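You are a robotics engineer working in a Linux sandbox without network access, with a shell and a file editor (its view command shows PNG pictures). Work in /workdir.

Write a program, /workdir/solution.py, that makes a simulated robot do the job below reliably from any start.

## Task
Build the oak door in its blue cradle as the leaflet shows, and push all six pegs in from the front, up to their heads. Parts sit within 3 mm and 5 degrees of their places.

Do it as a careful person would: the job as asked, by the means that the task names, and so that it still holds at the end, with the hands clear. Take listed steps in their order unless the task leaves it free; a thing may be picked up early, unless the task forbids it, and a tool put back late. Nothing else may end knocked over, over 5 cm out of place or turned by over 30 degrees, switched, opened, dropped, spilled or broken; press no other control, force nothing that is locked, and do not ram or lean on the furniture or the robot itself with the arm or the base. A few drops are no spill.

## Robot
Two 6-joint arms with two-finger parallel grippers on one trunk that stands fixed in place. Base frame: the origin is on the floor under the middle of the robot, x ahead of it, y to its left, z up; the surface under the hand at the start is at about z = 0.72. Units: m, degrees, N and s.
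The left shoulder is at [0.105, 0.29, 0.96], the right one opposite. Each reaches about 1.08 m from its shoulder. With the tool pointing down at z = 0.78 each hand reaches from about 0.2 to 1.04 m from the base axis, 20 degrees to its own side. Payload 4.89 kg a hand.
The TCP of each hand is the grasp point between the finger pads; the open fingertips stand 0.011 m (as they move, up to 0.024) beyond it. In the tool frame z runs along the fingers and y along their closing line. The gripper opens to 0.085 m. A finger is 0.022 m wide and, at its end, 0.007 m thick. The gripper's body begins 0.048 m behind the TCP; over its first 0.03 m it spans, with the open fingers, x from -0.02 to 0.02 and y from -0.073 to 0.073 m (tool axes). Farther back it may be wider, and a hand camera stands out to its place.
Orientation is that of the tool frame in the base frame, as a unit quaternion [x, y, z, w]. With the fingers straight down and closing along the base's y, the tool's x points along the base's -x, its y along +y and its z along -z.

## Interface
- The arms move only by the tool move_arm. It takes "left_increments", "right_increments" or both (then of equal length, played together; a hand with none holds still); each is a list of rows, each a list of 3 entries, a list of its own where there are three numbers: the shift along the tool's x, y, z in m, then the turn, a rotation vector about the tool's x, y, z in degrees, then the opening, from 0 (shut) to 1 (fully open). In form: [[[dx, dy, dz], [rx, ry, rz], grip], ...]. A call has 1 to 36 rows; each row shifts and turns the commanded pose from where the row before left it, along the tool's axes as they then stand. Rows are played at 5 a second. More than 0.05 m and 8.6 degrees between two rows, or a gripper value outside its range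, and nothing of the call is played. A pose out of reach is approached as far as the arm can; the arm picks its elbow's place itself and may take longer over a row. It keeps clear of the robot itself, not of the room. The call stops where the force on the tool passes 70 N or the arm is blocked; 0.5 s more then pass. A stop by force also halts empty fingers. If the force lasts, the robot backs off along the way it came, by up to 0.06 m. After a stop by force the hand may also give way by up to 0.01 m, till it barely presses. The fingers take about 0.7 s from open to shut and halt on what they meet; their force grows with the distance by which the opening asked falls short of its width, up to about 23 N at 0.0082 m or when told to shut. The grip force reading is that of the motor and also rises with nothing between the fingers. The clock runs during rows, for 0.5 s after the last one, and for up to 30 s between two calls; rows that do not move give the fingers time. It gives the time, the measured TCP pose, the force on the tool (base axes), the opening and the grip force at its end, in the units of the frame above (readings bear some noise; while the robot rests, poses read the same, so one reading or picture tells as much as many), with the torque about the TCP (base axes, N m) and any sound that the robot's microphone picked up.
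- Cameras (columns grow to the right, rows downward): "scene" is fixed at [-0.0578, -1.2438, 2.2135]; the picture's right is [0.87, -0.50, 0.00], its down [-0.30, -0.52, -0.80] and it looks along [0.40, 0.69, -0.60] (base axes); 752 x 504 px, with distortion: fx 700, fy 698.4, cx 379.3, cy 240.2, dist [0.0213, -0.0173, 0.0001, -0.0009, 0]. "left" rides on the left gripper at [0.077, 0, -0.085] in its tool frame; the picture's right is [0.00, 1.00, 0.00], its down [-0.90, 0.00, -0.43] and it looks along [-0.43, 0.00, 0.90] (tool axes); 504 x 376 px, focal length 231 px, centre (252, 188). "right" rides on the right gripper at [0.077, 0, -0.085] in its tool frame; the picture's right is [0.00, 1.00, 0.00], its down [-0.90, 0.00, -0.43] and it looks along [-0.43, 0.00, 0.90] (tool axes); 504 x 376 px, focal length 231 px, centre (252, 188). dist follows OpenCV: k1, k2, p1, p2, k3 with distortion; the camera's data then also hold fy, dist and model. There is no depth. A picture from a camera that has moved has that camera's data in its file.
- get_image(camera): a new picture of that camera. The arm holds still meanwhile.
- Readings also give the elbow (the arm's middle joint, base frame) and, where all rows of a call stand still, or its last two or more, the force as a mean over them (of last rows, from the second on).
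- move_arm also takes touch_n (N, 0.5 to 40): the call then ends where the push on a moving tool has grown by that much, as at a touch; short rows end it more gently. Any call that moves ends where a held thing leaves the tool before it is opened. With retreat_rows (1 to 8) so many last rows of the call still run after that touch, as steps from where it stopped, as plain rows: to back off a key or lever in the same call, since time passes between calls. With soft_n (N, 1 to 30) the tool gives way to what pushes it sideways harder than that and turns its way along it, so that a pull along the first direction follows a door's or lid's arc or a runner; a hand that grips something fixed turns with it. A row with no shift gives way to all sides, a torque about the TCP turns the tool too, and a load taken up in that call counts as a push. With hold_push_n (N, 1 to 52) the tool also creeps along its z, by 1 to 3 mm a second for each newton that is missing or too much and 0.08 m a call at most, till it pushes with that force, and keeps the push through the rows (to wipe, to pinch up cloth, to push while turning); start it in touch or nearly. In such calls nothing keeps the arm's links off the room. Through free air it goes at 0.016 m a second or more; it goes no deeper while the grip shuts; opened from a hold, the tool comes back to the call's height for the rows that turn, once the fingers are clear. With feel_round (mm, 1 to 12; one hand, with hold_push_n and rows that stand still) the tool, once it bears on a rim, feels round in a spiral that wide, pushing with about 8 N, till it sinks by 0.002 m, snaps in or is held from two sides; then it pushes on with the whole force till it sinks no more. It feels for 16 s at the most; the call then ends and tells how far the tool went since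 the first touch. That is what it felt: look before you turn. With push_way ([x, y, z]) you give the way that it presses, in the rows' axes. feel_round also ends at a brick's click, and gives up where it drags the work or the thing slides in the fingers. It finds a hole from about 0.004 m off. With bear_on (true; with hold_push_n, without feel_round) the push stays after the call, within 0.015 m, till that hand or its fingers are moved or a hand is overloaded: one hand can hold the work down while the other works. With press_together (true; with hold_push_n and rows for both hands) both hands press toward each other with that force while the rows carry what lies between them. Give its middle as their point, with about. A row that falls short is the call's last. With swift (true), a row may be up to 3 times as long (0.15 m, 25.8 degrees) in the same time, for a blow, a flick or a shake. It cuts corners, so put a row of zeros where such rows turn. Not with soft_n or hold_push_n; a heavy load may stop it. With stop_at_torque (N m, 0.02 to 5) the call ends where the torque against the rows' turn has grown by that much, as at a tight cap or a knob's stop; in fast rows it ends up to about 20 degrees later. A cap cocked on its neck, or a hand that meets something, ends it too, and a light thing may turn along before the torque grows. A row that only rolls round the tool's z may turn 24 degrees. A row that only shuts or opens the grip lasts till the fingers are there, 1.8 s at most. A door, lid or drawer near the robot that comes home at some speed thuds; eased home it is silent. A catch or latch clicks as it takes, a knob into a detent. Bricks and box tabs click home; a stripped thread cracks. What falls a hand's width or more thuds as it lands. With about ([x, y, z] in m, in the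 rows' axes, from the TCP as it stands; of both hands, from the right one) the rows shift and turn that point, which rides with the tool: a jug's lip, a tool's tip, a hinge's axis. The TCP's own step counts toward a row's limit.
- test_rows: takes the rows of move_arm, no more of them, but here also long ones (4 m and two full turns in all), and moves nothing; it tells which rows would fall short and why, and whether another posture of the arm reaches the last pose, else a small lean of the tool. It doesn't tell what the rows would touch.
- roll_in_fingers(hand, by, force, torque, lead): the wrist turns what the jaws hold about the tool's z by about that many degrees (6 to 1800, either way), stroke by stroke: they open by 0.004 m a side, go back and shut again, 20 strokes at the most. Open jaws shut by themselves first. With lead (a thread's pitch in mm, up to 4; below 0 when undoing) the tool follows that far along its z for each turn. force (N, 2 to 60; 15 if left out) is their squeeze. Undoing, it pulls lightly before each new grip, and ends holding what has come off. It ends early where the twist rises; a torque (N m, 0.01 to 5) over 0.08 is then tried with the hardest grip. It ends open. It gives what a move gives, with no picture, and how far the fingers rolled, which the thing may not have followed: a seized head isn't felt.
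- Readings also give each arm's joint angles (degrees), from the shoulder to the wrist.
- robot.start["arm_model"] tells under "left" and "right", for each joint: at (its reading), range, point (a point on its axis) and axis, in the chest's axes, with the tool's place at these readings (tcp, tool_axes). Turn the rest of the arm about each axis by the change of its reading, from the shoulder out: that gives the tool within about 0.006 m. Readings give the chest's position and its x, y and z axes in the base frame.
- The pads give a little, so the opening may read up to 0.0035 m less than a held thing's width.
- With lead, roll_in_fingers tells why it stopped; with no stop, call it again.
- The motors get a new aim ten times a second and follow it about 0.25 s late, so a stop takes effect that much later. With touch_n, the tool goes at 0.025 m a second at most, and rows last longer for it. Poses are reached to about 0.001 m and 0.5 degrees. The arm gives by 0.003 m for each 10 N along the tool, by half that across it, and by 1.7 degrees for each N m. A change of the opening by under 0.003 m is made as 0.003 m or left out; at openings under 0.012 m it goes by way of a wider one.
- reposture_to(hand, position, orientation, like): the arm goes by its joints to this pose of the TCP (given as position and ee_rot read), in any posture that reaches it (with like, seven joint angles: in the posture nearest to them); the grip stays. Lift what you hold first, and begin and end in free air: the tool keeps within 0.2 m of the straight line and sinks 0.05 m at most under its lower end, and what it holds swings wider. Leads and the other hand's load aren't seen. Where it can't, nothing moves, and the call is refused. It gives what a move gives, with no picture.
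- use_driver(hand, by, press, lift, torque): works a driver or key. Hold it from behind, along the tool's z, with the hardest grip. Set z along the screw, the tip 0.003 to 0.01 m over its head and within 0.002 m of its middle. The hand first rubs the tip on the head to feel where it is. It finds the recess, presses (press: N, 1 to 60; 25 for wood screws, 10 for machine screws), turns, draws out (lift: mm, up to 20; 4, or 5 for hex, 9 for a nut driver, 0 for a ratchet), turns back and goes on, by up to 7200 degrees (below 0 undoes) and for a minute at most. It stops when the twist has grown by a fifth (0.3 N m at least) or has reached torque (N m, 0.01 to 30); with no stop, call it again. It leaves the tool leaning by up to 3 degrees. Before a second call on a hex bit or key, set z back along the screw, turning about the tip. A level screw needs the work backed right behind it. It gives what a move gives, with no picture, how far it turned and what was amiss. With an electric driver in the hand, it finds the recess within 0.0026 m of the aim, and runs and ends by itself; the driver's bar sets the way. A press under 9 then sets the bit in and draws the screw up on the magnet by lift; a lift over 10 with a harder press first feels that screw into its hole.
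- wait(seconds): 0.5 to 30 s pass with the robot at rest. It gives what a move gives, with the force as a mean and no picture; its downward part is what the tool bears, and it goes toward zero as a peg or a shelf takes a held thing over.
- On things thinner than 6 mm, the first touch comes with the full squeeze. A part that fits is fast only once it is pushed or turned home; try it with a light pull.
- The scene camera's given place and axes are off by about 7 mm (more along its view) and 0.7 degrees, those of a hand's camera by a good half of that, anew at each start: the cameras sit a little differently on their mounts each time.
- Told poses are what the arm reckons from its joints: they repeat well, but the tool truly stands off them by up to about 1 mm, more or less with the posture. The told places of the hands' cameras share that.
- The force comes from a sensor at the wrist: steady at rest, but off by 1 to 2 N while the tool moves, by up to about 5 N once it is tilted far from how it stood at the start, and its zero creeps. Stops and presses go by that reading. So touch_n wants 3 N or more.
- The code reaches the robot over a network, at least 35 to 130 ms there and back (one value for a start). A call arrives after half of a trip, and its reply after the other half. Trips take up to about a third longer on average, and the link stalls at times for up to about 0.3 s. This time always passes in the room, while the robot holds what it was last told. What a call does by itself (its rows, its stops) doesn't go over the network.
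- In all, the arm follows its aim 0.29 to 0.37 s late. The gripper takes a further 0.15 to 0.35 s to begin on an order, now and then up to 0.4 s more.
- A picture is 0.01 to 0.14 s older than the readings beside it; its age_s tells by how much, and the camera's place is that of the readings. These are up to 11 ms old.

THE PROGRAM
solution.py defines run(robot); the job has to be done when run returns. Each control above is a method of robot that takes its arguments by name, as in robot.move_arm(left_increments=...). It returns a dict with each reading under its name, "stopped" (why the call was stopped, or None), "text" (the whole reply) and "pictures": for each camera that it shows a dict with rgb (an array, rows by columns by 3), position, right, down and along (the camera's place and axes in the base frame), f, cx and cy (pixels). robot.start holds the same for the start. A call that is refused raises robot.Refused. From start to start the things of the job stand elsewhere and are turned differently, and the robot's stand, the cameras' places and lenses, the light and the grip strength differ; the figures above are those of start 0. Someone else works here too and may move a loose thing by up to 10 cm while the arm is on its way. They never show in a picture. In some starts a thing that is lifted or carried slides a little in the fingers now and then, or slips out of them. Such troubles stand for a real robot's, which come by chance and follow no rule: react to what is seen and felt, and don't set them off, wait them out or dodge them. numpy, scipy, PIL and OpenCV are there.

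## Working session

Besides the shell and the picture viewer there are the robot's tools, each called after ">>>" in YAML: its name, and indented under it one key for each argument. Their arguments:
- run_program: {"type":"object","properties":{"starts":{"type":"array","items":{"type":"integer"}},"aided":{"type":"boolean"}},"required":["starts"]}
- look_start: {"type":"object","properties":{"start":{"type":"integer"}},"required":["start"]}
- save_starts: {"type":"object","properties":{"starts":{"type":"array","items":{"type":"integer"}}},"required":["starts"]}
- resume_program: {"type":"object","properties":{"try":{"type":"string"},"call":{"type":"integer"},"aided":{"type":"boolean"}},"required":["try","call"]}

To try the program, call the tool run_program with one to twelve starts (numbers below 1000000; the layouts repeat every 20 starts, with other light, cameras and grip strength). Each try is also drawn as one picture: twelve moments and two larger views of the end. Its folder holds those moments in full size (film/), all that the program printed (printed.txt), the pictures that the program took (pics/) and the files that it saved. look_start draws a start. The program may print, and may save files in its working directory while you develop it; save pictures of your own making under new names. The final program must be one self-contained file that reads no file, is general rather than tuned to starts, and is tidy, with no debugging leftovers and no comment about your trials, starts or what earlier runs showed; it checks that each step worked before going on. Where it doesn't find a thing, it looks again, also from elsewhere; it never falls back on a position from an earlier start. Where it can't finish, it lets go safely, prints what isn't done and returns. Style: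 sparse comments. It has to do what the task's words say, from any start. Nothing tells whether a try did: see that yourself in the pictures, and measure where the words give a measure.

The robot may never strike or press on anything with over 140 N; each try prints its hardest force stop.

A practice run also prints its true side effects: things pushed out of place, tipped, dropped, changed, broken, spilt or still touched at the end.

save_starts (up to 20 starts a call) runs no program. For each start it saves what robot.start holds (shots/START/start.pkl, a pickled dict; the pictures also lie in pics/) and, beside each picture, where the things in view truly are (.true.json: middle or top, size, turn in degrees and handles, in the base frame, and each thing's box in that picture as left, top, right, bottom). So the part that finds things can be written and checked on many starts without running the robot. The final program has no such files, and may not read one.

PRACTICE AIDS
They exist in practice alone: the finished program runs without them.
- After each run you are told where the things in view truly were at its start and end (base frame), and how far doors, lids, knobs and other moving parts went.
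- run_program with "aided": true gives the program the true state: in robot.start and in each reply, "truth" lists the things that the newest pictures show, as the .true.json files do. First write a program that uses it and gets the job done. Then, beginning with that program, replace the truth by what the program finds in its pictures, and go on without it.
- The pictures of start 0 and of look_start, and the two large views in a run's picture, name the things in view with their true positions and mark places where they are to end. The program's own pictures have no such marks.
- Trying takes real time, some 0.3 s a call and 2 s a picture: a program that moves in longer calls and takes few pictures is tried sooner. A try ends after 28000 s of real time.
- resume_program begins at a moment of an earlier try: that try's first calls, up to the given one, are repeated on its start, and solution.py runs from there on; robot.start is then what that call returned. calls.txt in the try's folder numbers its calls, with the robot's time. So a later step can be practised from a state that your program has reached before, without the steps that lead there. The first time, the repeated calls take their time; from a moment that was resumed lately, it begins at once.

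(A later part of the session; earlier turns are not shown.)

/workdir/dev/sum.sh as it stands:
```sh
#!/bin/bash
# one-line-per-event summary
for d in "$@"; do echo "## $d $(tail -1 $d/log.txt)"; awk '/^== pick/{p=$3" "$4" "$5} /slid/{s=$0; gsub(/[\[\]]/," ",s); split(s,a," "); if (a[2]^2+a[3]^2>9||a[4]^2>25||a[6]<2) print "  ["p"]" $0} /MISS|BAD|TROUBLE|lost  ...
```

>>> run_program:
  starts: [20,21,22,23,24,25,26,27,28,29,30,31]

```text
start 20: the program ran to its end; ended at 268 s after 115 calls; force stops 0; side effects: none; picture: runs/014_start20/film.png
truly, at the start (base frame, m): grooved door stile middle [0.76, 0.354, 0.742], turned -92.0 degrees; grooved door stile middle [0.683, 0.317, 0.742], turned -91.0 degrees; end door rail middle [0.71, 0.64, 0.823], turned -90.0 degrees; centre door rail middle [0.91, 0.64, 0.823], turned -90.0 degrees; end door rail middle [0.81, 0.64, 0.823], turned -90.0 degrees; raised door panel middle [0.84, 0.03, 0.798], turned -90.0 degrees; raised door panel middle [0.92, 0.03, 0.798], turned -90.0 degrees; square headed peg middle [0.741, 0.115, 0.753], turned -90.0 degrees; square headed peg middle [0.741, 0.077, 0.753], turned -90.0 degrees; square headed peg middle [0.741, 0.039, 0.753], turned -90.0 degrees; square headed peg middle [0.741, 0.001, 0.753], turned -90.0 degrees; square headed peg middle [0.741, -0.037, 0.753], turned -90.0 degrees; square headed peg middle [0.741, -0.075, 0.753], turned -90.0 degrees
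truly, at the end (base frame, m): grooved door stile middle [0.89, 0.35, 0.792], turned -90.0 degrees; grooved door stile middle [0.683, 0.317, 0.742], turned -91.0 degrees; end door rail middle [0.889, 0.507, 0.88], turned -89.0 degrees; centre door rail middle [0.809, 0.449, 0.738], turned -159.0 degrees; end door rail middle [0.89, 0.193, 0.88], turned 90.0 degrees; raised door panel middle [0.84, 0.03, 0.798], turned -90.0 degrees; raised door panel middle [0.92, 0.03, 0.798], turned -90.0 degrees; square headed peg middle [0.741, 0.115, 0.753], turned -90.0 degrees; square headed peg middle [0.741, 0.077, 0.753], turned -90.0 degrees; square headed peg middle [0.741, 0.039, 0.753], turned -90.0 degrees; square headed peg middle [0.741, 0.001, 0.753], turned -90.0 degrees; square headed peg middle [0.741, -0.037, 0.753], turned -90.0 degrees; square headed peg middle [0.741, -0.075, 0.753], turned -90.0 degrees
recent call last):
  File "solution.py", line 1400, in run
    try: _run(Spy(robot))
         ~~~~^^^^^^^^^^^^
  File "solution.py", line 1296, in run
    job.take_stock()
    ~~~~~~~~~~~~~~^^
  File "solution.py", line 1010, in take_stock
    raise SystemError("take_stock")
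SystemError: take_stock

start 21: the program ran to its end; ended at 111 s after 49 calls; force stops 0; side effects: none; picture: runs/014_start21/film.png
truly, at the start (base frame, m): grooved door stile middle [0.738, 0.156, 0.742], turned -104.0 degrees; grooved door stile middle [0.619, 0.093, 0.742], turned -101.0 degrees; end door rail middle [0.66, 0.39, 0.823], turned -90.0 degrees; centre door rail middle [0.86, 0.39, 0.823], turned -90.0 degrees; end door rail middle [0.76, 0.39, 0.823], turned -90.0 degrees; raised door panel middle [0.79, -0.22, 0.798], turned -90.0 degrees; raised door panel middle [0.87, -0.22, 0.798], turned -90.0 degrees; square headed peg middle [0.691, -0.135, 0.753], turned -90.0 degrees; square headed peg middle [0.691, -0.173, 0.753], turned -90.0 degrees; square headed peg middle [0.691, -0.211, 0.753], turned -90.0 degrees; square headed peg middle [0.691, -0.249, 0.753], turned -90.0 degrees; square headed peg middle [0.691, -0.287, 0.753], turned -90.0 degrees; square headed peg middle [0.691, -0.325, 0.753], turned -90.0 degrees
truly, at the end (base frame, m): grooved door stile middle [0.765, 0.114, 0.738], turned -95.0 degrees; grooved door stile middle [0.619, 0.093, 0.742], turned -101.0 degrees; end door rail middle [0.66, 0.39, 0.823], turned -90.0 degrees; centre door rail middle [0.86, 0.39, 0.823], turned -90.0 degrees; end door rail middle [0.76, 0.39, 0.823], turned -90.0 degrees; raised door panel middle [0.79, -0.22, 0.798], turned -90.0 degrees; raised door panel middle [0.87, -0.22, 0.798], turned -90.0 degrees; square headed peg middle [0.691, -0.135, 0.753], turned -90.0 degrees; square headed peg middle [0.691, -0.173, 0.753], turned -90.0 degrees; square headed peg middle [0.691, -0.211, 0.753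], turned -90.0 degrees; square headed peg middle [0.691, -0.249, 0.753], turned -90.0 degrees; square headed peg middle [0.691, -0.287, 0.753], turned -90.0 degrees; square headed peg middle [0.691, -0.325, 0.753], turned -90.0 degrees
recent call last):
  File "solution.py", line 1400, in run
    try: _run(Spy(robot))
         ~~~~^^^^^^^^^^^^
  File "solution.py", line 1296, in run
    job.take_stock()
    ~~~~~~~~~~~~~~^^
  File "solution.py", line 1010, in take_stock
    raise SystemError("take_stock")
SystemError: take_stock

start 22: the program ran to its end; ended at 219 s after 90 calls; force stops 0; side effects: none; picture: runs/014_start22/film.png
truly, at the start (base frame, m): grooved door stile middle [0.716, 0.345, 0.742], turned -97.0 degrees; grooved door stile middle [0.625, 0.341, 0.742], turned -100.0 degrees; end door rail middle [0.66, 0.59, 0.823], turned -90.0 degrees; centre door rail middle [0.86, 0.59, 0.823], turned -90.0 degrees; end door rail middle [0.76, 0.59, 0.823], turned -90.0 degrees; raised door panel middle [0.79, -0.02, 0.798], turned -90.0 degrees; raised door panel middle [0.87, -0.02, 0.798], turned -90.0 degrees; square headed peg middle [0.691, 0.065, 0.753], turned -90.0 degrees; square headed peg middle [0.691, 0.027, 0.753], turned -90.0 degrees; square headed peg middle [0.691, -0.011, 0.753], turned -90.0 degrees; square headed peg middle [0.691, -0.049, 0.753], turned -90.0 degrees; square headed peg middle [0.691, -0.087, 0.753], turned -90.0 degrees; square headed peg middle [0.691, -0.125, 0.753], turned -90.0 degrees; door leaflet middle [1.019, 0.076, 0.853], turned -90.0 degrees
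truly, at the end (base frame, m): grooved door stile middle [0.84, 0.3, 0.792], turned -90.0 degrees; grooved door stile middle [0.625, 0.341, 0.742], turned -100.0 degrees; end door rail middle [0.84, 0.457, 0.88], turned -90.0 degrees; centre door rail middle [0.86, 0.59, 0.823], turned -90.0 degrees; end door rail middle [0.789, 0.515, 0.75], turned 147.0 degrees; raised door panel middle [0.79, -0.02, 0.798], turned -90.0 degrees; raised door panel middle [0.87, -0.02, 0.798], turned -90.0 degrees; square headed peg middle [0.691, 0.065, 0.753], turned -90.0 degrees; square headed peg middle [0.691, 0.027, 0.753], turned -90.0 degrees; square headed peg middle [0.691, -0.011, 0.753], turned -90.0 degrees; square headed peg middle [0.691, -0.049, 0.753], turned -90.0 degrees; square headed peg middle [0.691, -0.087, 0.753], turned -90.0 degrees; square headed peg middle [0.691, -0.125, 0.753], turned -90.0 degrees
recent call last):
  File "solution.py", line 1400, in run
    try: _run(Spy(robot))
         ~~~~^^^^^^^^^^^^
  File "solution.py", line 1296, in run
    job.take_stock()
    ~~~~~~~~~~~~~~^^
  File "solution.py", line 1010, in take_stock
    raise SystemError("take_stock")
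SystemError: take_stock

start 23: the program ran to its end; ended at 333 s after 139 calls; force stops 0; side effects: none; picture: runs/014_start23/film.png
truly, at the start (base frame, m): grooved door stile middle [0.799, 0.225, 0.742], turned -98.0 degrees; grooved door stile middle [0.707, 0.282, 0.742], turned -89.0 degrees; end door rail middle [0.71, 0.54, 0.823], turned -90.0 degrees; centre door rail middle [0.91, 0.54, 0.823], turned -90.0 degrees; end door rail middle [0.81, 0.54, 0.823], turned -90.0 degrees; raised door panel middle [0.84, -0.07, 0.798], turned -90.0 degrees; raised door panel middle [0.92, -0.07, 0.798], turned -90.0 degrees; square headed peg middle [0.741, 0.015, 0.753], turned -90.0 degrees; square headed peg middle [0.741, -0.023, 0.753], turned -90.0 degrees; square headed peg middle [0.741, -0.061, 0.753], turned -90.0 degrees; square headed peg middle [0.741, -0.099, 0.753], turned -90.0 degrees; square headed peg middle [0.741, -0.137, 0.753], turned -90.0 degrees; square headed peg middle [0.741, -0.175, 0.753], turned -90.0 degrees
truly, at the end (base frame, m): grooved door stile middle [0.89, 0.25, 0.792], turned -90.0 degrees; grooved door stile middle [0.704, 0.282, 0.742], turned -91.0 degrees; end door rail middle [0.89, 0.407, 0.88], turned -90.0 degrees; centre door rail middle [0.89, 0.25, 0.88], turned -89.0 degrees; end door rail middle [0.89, 0.093, 0.88], turned 90.0 degrees; raised door panel middle [0.786, 0.177, 0.731], turned -92.0 degrees; raised door panel middle [0.92, -0.07, 0.798], turned -90.0 degrees; square headed peg middle [0.741, 0.015, 0.753], turned -90.0 degrees; square headed peg middle [0.741, -0.023, 0.753], turned -90.0 degrees; square headed peg middle [0.741, -0.061, 0.753], turned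 -90.0 degrees; square headed peg middle [0.741, -0.099, 0.753], turned -90.0 degrees; square headed peg middle [0.741, -0.137, 0.753], turned -90.0 degrees; square headed peg middle [0.741, -0.175, 0.753], turned -90.0 degrees
recent call last):
  File "solution.py", line 1400, in run
    try: _run(Spy(robot))
         ~~~~^^^^^^^^^^^^
  File "solution.py", line 1296, in run
    job.take_stock()
    ~~~~~~~~~~~~~~^^
  File "solution.py", line 1010, in take_stock
    raise SystemError("take_stock")
SystemError: take_stock

start 24: the program ran to its end; ended at 759 s after 340 calls; force stops 0; side effects: none; picture: runs/014_start24/film.png
truly, at the start (base frame, m): grooved door stile middle [0.767, -0.119, 0.742], turned -91.0 degrees; grooved door stile middle [0.677, -0.142, 0.742], turned -85.0 degrees; end door rail middle [0.71, 0.14, 0.823], turned -90.0 degrees; centre door rail middle [0.91, 0.14, 0.823], turned -90.0 degrees; end door rail middle [0.81, 0.14, 0.823], turned -90.0 degrees; raised door panel middle [0.84, -0.47, 0.798], turned -90.0 degrees; raised door panel middle [0.92, -0.47, 0.798], turned -90.0 degrees; square headed peg middle [0.741, -0.385, 0.753], turned -90.0 degrees; square headed peg middle [0.741, -0.423, 0.753], turned -90.0 degrees; square headed peg middle [0.741, -0.461, 0.753], turned -90.0 degrees; square headed peg middle [0.741, -0.499, 0.753], turned -90.0 degrees; square headed peg middle [0.741, -0.537, 0.753], turned -90.0 degrees; square headed peg middle [0.741, -0.575, 0.753], turned -90.0 degrees
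truly, at the end (base frame, m): grooved door stile middle [0.89, -0.15, 0.792], turned -90.0 degrees; grooved door stile middle [0.89, -0.15, 0.967], turned -90.0 degrees; end door rail middle [0.89, 0.007, 0.88], turned -90.0 degrees; centre door rail middle [0.89, -0.15, 0.88], turned -90.0 degrees; end door rail middle [0.89, -0.308, 0.88], turned 90.0 degrees; raised door panel middle [0.89, -0.07, 0.879], turned -90.0 degrees; raised door panel middle [0.89, -0.228, 0.879], turned 90.0 degrees; square headed peg middle [0.882, 0.008, 0.798], turned -91.0 degrees; square headed peg middle [0.882, -0.15, 0.798], turned -90.0 degrees; square headed peg middle [0.882, -0.307, 0.798], turned -90.0 degrees; square headed peg middle [0.881, 0.008, 0.962], turned -89.0 degrees; square headed peg middle [0.882, -0.15, 0.962], turned -90.0 degrees; square headed peg middle [0.882, -0.307, 0.962], turned -91.0 degrees

start 25: the program ran to its end; ended at 805 s after 349 calls; force stops 0; side effects: none; picture: runs/014_start25/film.png
truly, at the start (base frame, m): grooved door stile middle [0.617, 0.467, 0.742], turned -91.0 degrees; grooved door stile middle [0.525, 0.415, 0.742], turned -75.0 degrees; end door rail middle [0.56, 0.69, 0.823], turned -90.0 degrees; centre door rail middle [0.76, 0.69, 0.823], turned -90.0 degrees; end door rail middle [0.66, 0.69, 0.823], turned -90.0 degrees; raised door panel middle [0.69, 0.08, 0.798], turned -90.0 degrees; raised door panel middle [0.77, 0.08, 0.798], turned -90.0 degrees; square headed peg middle [0.591, 0.165, 0.753], turned -90.0 degrees; square headed peg middle [0.591, 0.127, 0.753], turned -90.0 degrees; square headed peg middle [0.591, 0.089, 0.753], turned -90.0 degrees; square headed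 peg middle [0.591, 0.051, 0.753], turned -90.0 degrees; square headed peg middle [0.591, 0.013, 0.753], turned -90.0 degrees; square headed peg middle [0.591, -0.025, 0.753], turned -90.0 degrees
truly, at the end (base frame, m): grooved door stile middle [0.74, 0.4, 0.792], turned -90.0 degrees; grooved door stile middle [0.74, 0.4, 0.967], turned -90.0 degrees; end door rail middle [0.74, 0.557, 0.88], turned -90.0 degrees; centre door rail middle [0.74, 0.4, 0.88], turned -90.0 degrees; end door rail middle [0.74, 0.242, 0.88], turned 90.0 degrees; raised door panel middle [0.74, 0.479, 0.879], turned -90.0 degrees; raised door panel middle [0.74, 0.322, 0.879], turned -90.0 degrees; square headed peg middle [0.732, 0.557, 0.798], turned -89.0 degrees; square headed peg middle [0.732, 0.4, 0.798], turned -91.0 degrees; square headed peg middle [0.732, 0.242, 0.798], turned -89.0 degrees; square headed peg middle [0.731, 0.558, 0.962], turned -92.0 degrees; square headed peg middle [0.731, 0.4, 0.962], turned -89.0 degrees; square headed peg middle [0.732, 0.243, 0.962], turned -92.0 degrees

start 26: the program ran to its end; ended at 419 s after 182 calls; force stops 0; side effects: none; picture: runs/014_start26/film.png
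truly, at the start (base frame, m): grooved door stile middle [0.774, 0.196, 0.742], turned -93.0 degrees; grooved door stile middle [0.605, 0.212, 0.742], turned -95.0 degrees; end door rail middle [0.66, 0.49, 0.823], turned -90.0 degrees; centre door rail middle [0.86, 0.49, 0.823], turned -90.0 degrees; end door rail middle [0.76, 0.49, 0.823], turned -90.0 degrees; raised door panel middle [0.79, -0.12, 0.798], turned -90.0 degrees; raised door panel middle [0.87, -0.12, 0.798], turned -90.0 degrees; square headed peg middle [0.691, -0.035, 0.753], turned -90.0 degrees; square headed peg middle [0.691, -0.073, 0.753], turned -90.0 degrees; square headed peg middle [0.691, -0.111, 0.753], turned -90.0 degrees; square headed peg middle [0.691, -0.149, 0.753], turned -90.0 degrees; square headed peg middle [0.691, -0.187, 0.753], turned -90.0 degrees; square headed peg middle [0.691, -0.225, 0.753], turned -90.0 degrees
truly, at the end (base frame, m): grooved door stile middle [0.84, 0.201, 0.792], turned -90.0 degrees; grooved door stile middle [0.605, 0.212, 0.742], turned -95.0 degrees; end door rail middle [0.941, 0.453, 0.735], turned 116.0 degrees; centre door rail middle [0.86, 0.49, 0.823], turned -90.0 degrees; end door rail middle [0.76, 0.49, 0.823], turned -90.0 degrees; raised door panel middle [0.79, -0.12, 0.798], turned -90.0 degrees; raised door panel middle [0.87, -0.12, 0.798], turned -90.0 degrees; square headed peg middle [0.691, -0.035, 0.753], turned -90.0 degrees; square headed peg middle [0.691, -0.073, 0.753], turned -90.0 degrees; square headed peg middle [0.691, -0.111, 0.753], turned -90.0 degrees; square headed peg middle [0.691, -0.149, 0.753], turned -90.0 degrees; square headed peg middle [0.691, -0.187, 0.753], turned -90.0 degrees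; square headed peg middle [0.691, -0.225, 0.753], turned -90.0 degrees
recent call last):
  File "solution.py", line 1400, in run
    try: _run(Spy(robot))
         ~~~~^^^^^^^^^^^^
  File "solution.py", line 1296, in run
    job.take_stock()
    ~~~~~~~~~~~~~~^^
  File "solution.py", line 1010, in take_stock
    raise SystemError("take_stock")
SystemError: take_stock

start 27: the program ran to its end; ended at 167 s after 70 calls; force stops 0; side effects: none; picture: runs/014_start27/film.png
truly, at the start (base frame, m): grooved door stile middle [0.78, 0.378, 0.742], turned -96.0 degrees; grooved door stile middle [0.705, 0.324, 0.742], turned -93.0 degrees; end door rail middle [0.71, 0.64, 0.823], turned -90.0 degrees; centre door rail middle [0.91, 0.64, 0.823], turned -90.0 degrees; end door rail middle [0.81, 0.64, 0.823], turned -90.0 degrees; raised door panel middle [0.84, 0.03, 0.798], turned -90.0 degrees; raised door panel middle [0.92, 0.03, 0.798], turned -90.0 degrees; square headed peg middle [0.741, 0.115, 0.753], turned -90.0 degrees; square headed peg middle [0.741, 0.077, 0.753], turned -90.0 degrees; square headed peg middle [0.741, 0.039, 0.753], turned -90.0 degrees; square headed peg middle [0.741, 0.001, 0.753], turned -90.0 degrees; square headed peg middle [0.741, -0.037, 0.753], turned -90.0 degrees; square headed peg middle [0.741, -0.075, 0.753], turned -90.0 degrees
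truly, at the end (base frame, m): grooved door stile middle [0.89, 0.35, 0.792], turned -90.0 degrees; grooved door stile middle [0.705, 0.324, 0.742], turned -93.0 degrees; end door rail middle [0.865, 0.578, 0.739], turned -88.0 degrees; centre door rail middle [0.91, 0.64, 0.823], turned -90.0 degrees; end door rail middle [0.81, 0.64, 0.823], turned -90.0 degrees; raised door panel middle [0.84, 0.03, 0.798], turned -90.0 degrees; raised door panel middle [0.92, 0.03, 0.798], turned -90.0 degrees; square headed peg middle [0.741, 0.115, 0.753], turned -90.0 degrees; square headed peg middle [0.741, 0.077, 0.753], turned -90.0 degrees; square headed peg middle [0.741, 0.039, 0.753], turned -90.0 degrees; square headed peg middle [0.741, 0.001, 0.753], turned -90.0 degrees; square headed peg middle [0.741, -0.037, 0.753], turned -90.0 degrees; square headed peg middle [0.741, -0.075, 0.753], turned -90.0 degrees
recent call last):
  File "solution.py", line 1400, in run
    try: _run(Spy(robot))
         ~~~~^^^^^^^^^^^^
  File "solution.py", line 1296, in run
    job.take_stock()
    ~~~~~~~~~~~~~~^^
  File "solution.py", line 1010, in take_stock
    raise SystemError("take_stock")
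SystemError: take_stock

start 28: the program ran to its end; ended at 765 s after 312 calls; force stops 0; side effects: none; picture: runs/014_start28/film.png
truly, at the start (base frame, m): grooved door stile middle [0.769, 0.382, 0.742], turned -87.0 degrees; grooved door stile middle [0.655, 0.363, 0.742], turned -84.0 degrees; end door rail middle [0.71, 0.64, 0.823], turned -90.0 degrees; centre door rail middle [0.91, 0.64, 0.823], turned -90.0 degrees; end door rail middle [0.81, 0.64, 0.823], turned -90.0 degrees; raised door panel middle [0.84, 0.03, 0.798], turned -90.0 degrees; raised door panel middle [0.92, 0.03, 0.798], turned -90.0 degrees; square headed peg middle [0.741, 0.115, 0.753], turned -90.0 degrees; square headed peg middle [0.741, 0.077, 0.753], turned -90.0 degrees; square headed peg middle [0.741, 0.039, 0.753], turned -90.0 degrees; square headed peg middle [0.741, 0.001, 0.753], turned -90.0 degrees; square headed peg middle [0.741, -0.037, 0.753], turned -90.0 degrees; square headed peg middle [0.741, -0.075, 0.753], turned -90.0 degrees
truly, at the end (base frame, m): grooved door stile middle [0.89, 0.35, 0.792], turned -90.0 degrees; grooved door stile middle [0.89, 0.35, 0.967], turned -90.0 degrees; end door rail middle [0.89, 0.507, 0.88], turned -90.0 degrees; centre door rail middle [0.89, 0.35, 0.88], turned -90.0 degrees; end door rail middle [0.89, 0.192, 0.88], turned 90.0 degrees; raised door panel middle [0.89, 0.429, 0.879], turned -90.0 degrees; raised door panel middle [0.89, 0.27, 0.879], turned -90.0 degrees; square headed peg middle [0.882, 0.507, 0.798], turned -90.0 degrees; square headed peg middle [0.882, 0.35, 0.798], turned -90.0 degrees; square headed peg middle [0.882, 0.192, 0.798], turned -90.0 degrees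; square headed peg middle [0.88, 0.507, 0.962], turned -91.0 degrees; square headed peg middle [0.882, 0.35, 0.962], turned -91.0 degrees; square headed peg middle [0.882, 0.192, 0.962], turned -90.0 degrees

start 29: the program ran to its end; ended at 751 s after 309 calls; force stops 0; side effects: none; picture: runs/014_start29/film.png
truly, at the start (base frame, m): grooved door stile middle [0.789, 0.35, 0.742], turned -98.0 degrees; grooved door stile middle [0.661, 0.373, 0.742], turned -93.0 degrees; end door rail middle [0.71, 0.64, 0.823], turned -90.0 degrees; centre door rail middle [0.91, 0.64, 0.823], turned -90.0 degrees; end door rail middle [0.81, 0.64, 0.823], turned -90.0 degrees; raised door panel middle [0.84, 0.03, 0.798], turned -90.0 degrees; raised door panel middle [0.92, 0.03, 0.798], turned -90.0 degrees; square headed peg middle [0.741, 0.115, 0.753], turned -90.0 degrees; square headed peg middle [0.741, 0.077, 0.753], turned -90.0 degrees; square headed peg middle [0.741, 0.039, 0.753], turned -90.0 degrees; square headed peg middle [0.741, 0.001, 0.753], turned -90.0 degrees; square headed peg middle [0.741, -0.037, 0.753], turned -90.0 degrees; square headed peg middle [0.741, -0.075, 0.753], turned -90.0 degrees
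truly, at the end (base frame, m): grooved door stile middle [0.89, 0.35, 0.792], turned -90.0 degrees; grooved door stile middle [0.89, 0.35, 0.967], turned 90.0 degrees; end door rail middle [0.89, 0.507, 0.88], turned -90.0 degrees; centre door rail middle [0.89, 0.35, 0.88], turned -90.0 degrees; end door rail middle [0.89, 0.193, 0.88], turned 90.0 degrees; raised door panel middle [0.89, 0.43, 0.879], turned 90.0 degrees; raised door panel middle [0.89, 0.271, 0.879], turned -90.0 degrees; square headed peg middle [0.882, 0.508, 0.798], turned -90.0 degrees; square headed peg middle [0.882, 0.35, 0.798], turned -89.0 degrees; square headed peg middle [0.882, 0.193, 0.798], turned -90.0 degrees; square headed peg middle [0.641, 0.511, 0.725], turned -86.0 degrees; square headed peg middle [0.882, 0.35, 0.962], turned -90.0 degrees; square headed peg middle [0.882, 0.193, 0.962], turned -92.0 degrees

start 30: the program ran to its end; ended at 784 s after 347 calls; force stops 0; side effects: none; picture: runs/014_start30/film.png
truly, at the start (base frame, m): grooved door stile middle [0.738, 0.177, 0.742], turned -78.0 degrees; grooved door stile middle [0.62, 0.151, 0.742], turned -92.0 degrees; end door rail middle [0.66, 0.49, 0.823], turned -90.0 degrees; centre door rail middle [0.86, 0.49, 0.823], turned -90.0 degrees; end door rail middle [0.76, 0.49, 0.823], turned -90.0 degrees; raised door panel middle [0.79, -0.12, 0.798], turned -90.0 degrees; raised door panel middle [0.87, -0.12, 0.798], turned -90.0 degrees; square headed peg middle [0.691, -0.035, 0.753], turned -90.0 degrees; square headed peg middle [0.691, -0.073, 0.753], turned -90.0 degrees; square headed peg middle [0.691, -0.111, 0.753], turned -90.0 degrees; square headed peg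 middle [0.691, -0.149, 0.753], turned -90.0 degrees; square headed peg middle [0.691, -0.187, 0.753], turned -90.0 degrees; square headed peg middle [0.691, -0.225, 0.753], turned -90.0 degrees
truly, at the end (base frame, m): grooved door stile middle [0.84, 0.201, 0.792], turned -90.0 degrees; grooved door stile middle [0.839, 0.2, 0.967], turned -90.0 degrees; end door rail middle [0.839, 0.358, 0.88], turned -90.0 degrees; centre door rail middle [0.839, 0.2, 0.88], turned -90.0 degrees; end door rail middle [0.839, 0.043, 0.88], turned 90.0 degrees; raised door panel middle [0.84, 0.279, 0.879], turned -90.0 degrees; raised door panel middle [0.84, 0.122, 0.879], turned -90.0 degrees; square headed peg middle [0.832, 0.358, 0.798], turned -89.0 degrees; square headed peg middle [0.832, 0.2, 0.798], turned -90.0 degrees; square headed peg middle [0.832, 0.043, 0.798], turned -89.0 degrees; square headed peg middle [0.676, 0.304, 0.725], turned -166.0 degrees; square headed peg middle [0.691, -0.187, 0.753], turned -90.0 degrees; square headed peg middle [0.691, -0.225, 0.753], turned -90.0 degrees
recent call last):
  File "solution.py", line 1400, in run
    try: _run(Spy(robot))
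         ~~~~^^^^^^^^^^^^
  File "solution.py", line 1296, in run
    job.take_stock()
    ~~~~~~~~~~~~~~^^
  File "solution.py", line 1010, in take_stock
    raise SystemError("take_stock")
SystemError: take_stock

start 31: the program ran to its end; ended at 748 s after 318 calls; force stops 0; side effects: none; picture: runs/014_start31/film.png
truly, at the start (base frame, m): grooved door stile middle [0.748, 0.276, 0.742], turned -100.0 degrees; grooved door stile middle [0.625, 0.219, 0.742], turned -84.0 degrees; end door rail middle [0.66, 0.59, 0.823], turned -90.0 degrees; centre door rail middle [0.86, 0.59, 0.823], turned -90.0 degrees; end door rail middle [0.76, 0.59, 0.823], turned -90.0 degrees; raised door panel middle [0.79, -0.02, 0.798], turned -90.0 degrees; raised door panel middle [0.87, -0.02, 0.798], turned -90.0 degrees; square headed peg middle [0.691, 0.065, 0.753], turned -90.0 degrees; square headed peg middle [0.691, 0.027, 0.753], turned -90.0 degrees; square headed peg middle [0.691, -0.011, 0.753], turned -90.0 degrees; square headed peg middle [0.691, -0.049, 0.753], turned -90.0 degrees; square headed peg middle [0.691, -0.087, 0.753], turned -90.0 degrees; square headed peg middle [0.691, -0.125, 0.753], turned -90.0 degrees
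truly, at the end (base frame, m): grooved door stile middle [0.84, 0.3, 0.792], turned -90.0 degrees; grooved door stile middle [0.84, 0.299, 0.967], turned -90.0 degrees; end door rail middle [0.84, 0.457, 0.88], turned -90.0 degrees; centre door rail middle [0.84, 0.299, 0.88], turned -90.0 degrees; end door rail middle [0.84, 0.142, 0.88], turned 90.0 degrees; raised door panel middle [0.84, 0.377, 0.879], turned -90.0 degrees; raised door panel middle [0.84, 0.22, 0.879], turned -90.0 degrees; square headed peg middle [0.832, 0.457, 0.798], turned -91.0 degrees; square headed peg middle [0.832, 0.299, 0.798], turned -90.0 degrees; square headed peg middle [0.832, 0.142, 0.798], turned -90.0 degrees; square headed peg middle [0.831, 0.457, 0.962], turned -91.0 degrees; square headed peg middle [0.832, 0.299, 0.962], turned -90.0 degrees; square headed peg middle [0.832, 0.141, 0.962], turned -90.0 degrees
```

```bash
cd /workdir && dev/sum.sh runs/014_start*
```

```text
## runs/014_start20 done real 248s
 [centre left cost] !! TROUBLE the part slipped out of the fingers
 [centre left cost] #97 lost at [-34. 100. 457.] stopped in row 5 (left hand): the held thing left the tool; the commanded pose is now the measured one of 15 thud
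 [centre left cost] raise SystemError("take_stock")
 [centre left cost] SystemError: take_stock
 placed 3
## runs/014_start21 done real 137s
 [stile left cost] !! TROUBLE the part slipped out of the fingers
 [stile left cost] #30 lost at [-94. -31. 134.] stopped in row 5 (left hand): the held thing left the tool; the commanded pose is now the measured one of 10 
 [stile left cost] raise SystemError("take_stock")
 [stile left cost] SystemError: take_stock
 placed 
## runs/014_start22 done real 218s
 [end left cost] !! TROUBLE the part slipped out of the fingers
 [end left cost] #72 lost at [-65. 80. 384.] stopped in row 15 (left hand): the held thing left the tool; the commanded pose is now the measured one of 15 thud
 [end left cost] raise SystemError("take_stock")
 [end left cost] SystemError: take_stock
 placed 2
## runs/014_start23 done real 270s
 [panel left cost] !! TROUBLE the part slipped out of the fingers
 [panel left cost] #121 lost at [-29. -31. 334.] stopped in row 7 (left hand): the held thing left the tool; the commanded pose is now the measured one of 13 thud
 [panel left cost] raise SystemError("take_stock")
 [panel left cost] SystemError: take_stock
 placed 4
## runs/014_start24 done real 501s
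 [peg right cost] slid [ 1. -3. 5.5] views 2
 [peg right cost] slid [-0. -1. 5.5] views 2
 [peg right cost] INSERT lower centre peg MISS goal [-8.6 0. 78.1] part [-13.4 -0.4 74.2]
 [peg right cost] slid [ 1. -1. -8.3] views 2
 [peg right cost] slid [ 0. -0. 8.3] views 2
 [peg right cost] slid [-1. -1. -8.3] views 2
 [peg right cost] slid [-0. -2. 5.5] views 2
 [peg right cost] slid [ 3. -2. 5.5] views 2
 placed 13
## runs/014_start25 done real 531s
 [peg left cost] slid [ 0. -1. 5.5] views 2
 [peg left cost] CHECK upper left peg BAD [-8.1 0.3 -1.6 -0. -0. -0. ]
 [peg left cost] slid [ 0. -1. 5.5] views 2
 placed 13
## runs/014_start26 done real 326s
 [stile left cost] INSERT lower stile MISS goal [ 0. 0. 72.5] part [-3.8 1.8 78.1]
 [stile left cost] INSERT lower stile MISS goal [ 0. 0. 72.5] part [-3.6 -1.5 78.5]
 [stile left cost] INSERT lower stile MISS goal [ 0. 0. 72.5] part [ -1.1 1.9 103.2]
 [stile left cost] INSERT lower stile MISS goal [ 0. 0. 72.5] part [ -3.2 -1.9 103.5]
 [end left cost] INSERT left rail MISS goal [ -0.6 157.6 159.9] part [ -3.3 160.2 166.4]
 [end left cost] slid [-4. -8. 0.] views 2
 [end left cost] #157 t376 l n4 at [ -3.9 163.8 205.6] err [-0.3 0.3 3.2] 0.3° F [ 1. -0.8 0. ] w61.5 heard: thud
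 [end left cost] !! TROUBLE the left rail doesn't show in its place
 [end left cost] _check(self, step, part); log(" CHECK", step.name, "ok" if step in self.placed else "BAD", untwist(inv(self.goal(step)) @ part.pose).round(1))
 [end left cost] raise SystemError("take_stock")
 [end left cost] SystemError: take_stock
 placed 1
## runs/014_start27 done real 188s
 [end left cost] !! TROUBLE the part slipped out of the fingers
 [end left cost] #51 lost at [-64. 157. 266.] stopped in row 10 (left hand): the held thing left the tool; the commanded pose is now the measured one of 10 thud
 [end left cost] raise SystemError("take_stock")
 [end left cost] SystemError: take_stock
 placed 1
## runs/014_start28 done real 486s
 placed 13
## runs/014_start29 done real 516s
 [peg left cost] slid [-1. -1. 5.5] views 2
 [peg left cost] slid [-1. -0. 8.3] views 2
 [peg left cost] #261 t644 l n4 at [-28.5 157.4 246.4] err [-5.3 0.4 0.1] 0.0° F [-0.2 -0.4 0.1] w22.4 heard: thud
 placed 13
## runs/014_start30 done real 496s
 [peg right cost] slid [ 0. -2. 8.3] views 2
 [peg left cost] CHECK upper left peg BAD [-14.1 -1.2 -0.4 0. 0.1 -0. ]
 [peg left cost] CHECK upper left peg BAD [-15.3 -0.3 -0.3 0. -0. -0. ]
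 [peg left cost] #324 t744 l n4 at [-38.7 157.4 253.4] err [-0.1 0.2 0.3] 0.4° F [-1. 2.3 -2.7] w22.5 heard: thud, thud
 [peg left cost] !! TROUBLE the upper left peg doesn't show in its place
 [peg left cost] _check(self, step, part); log(" CHECK", step.name, "ok" if step in self.placed else "BAD", untwist(inv(self.goal(step)) @ part.pose).round(1))
 [peg left cost] raise SystemError("take_stock")
 [peg left cost] SystemError: take_stock
 placed 10
## runs/014_start31 done real 483s
 [end left cost] slid [ 6. 12. 1.2] views 2
 [panel left cost] slid [-0. 4. -0.] views 2
 placed 13
```

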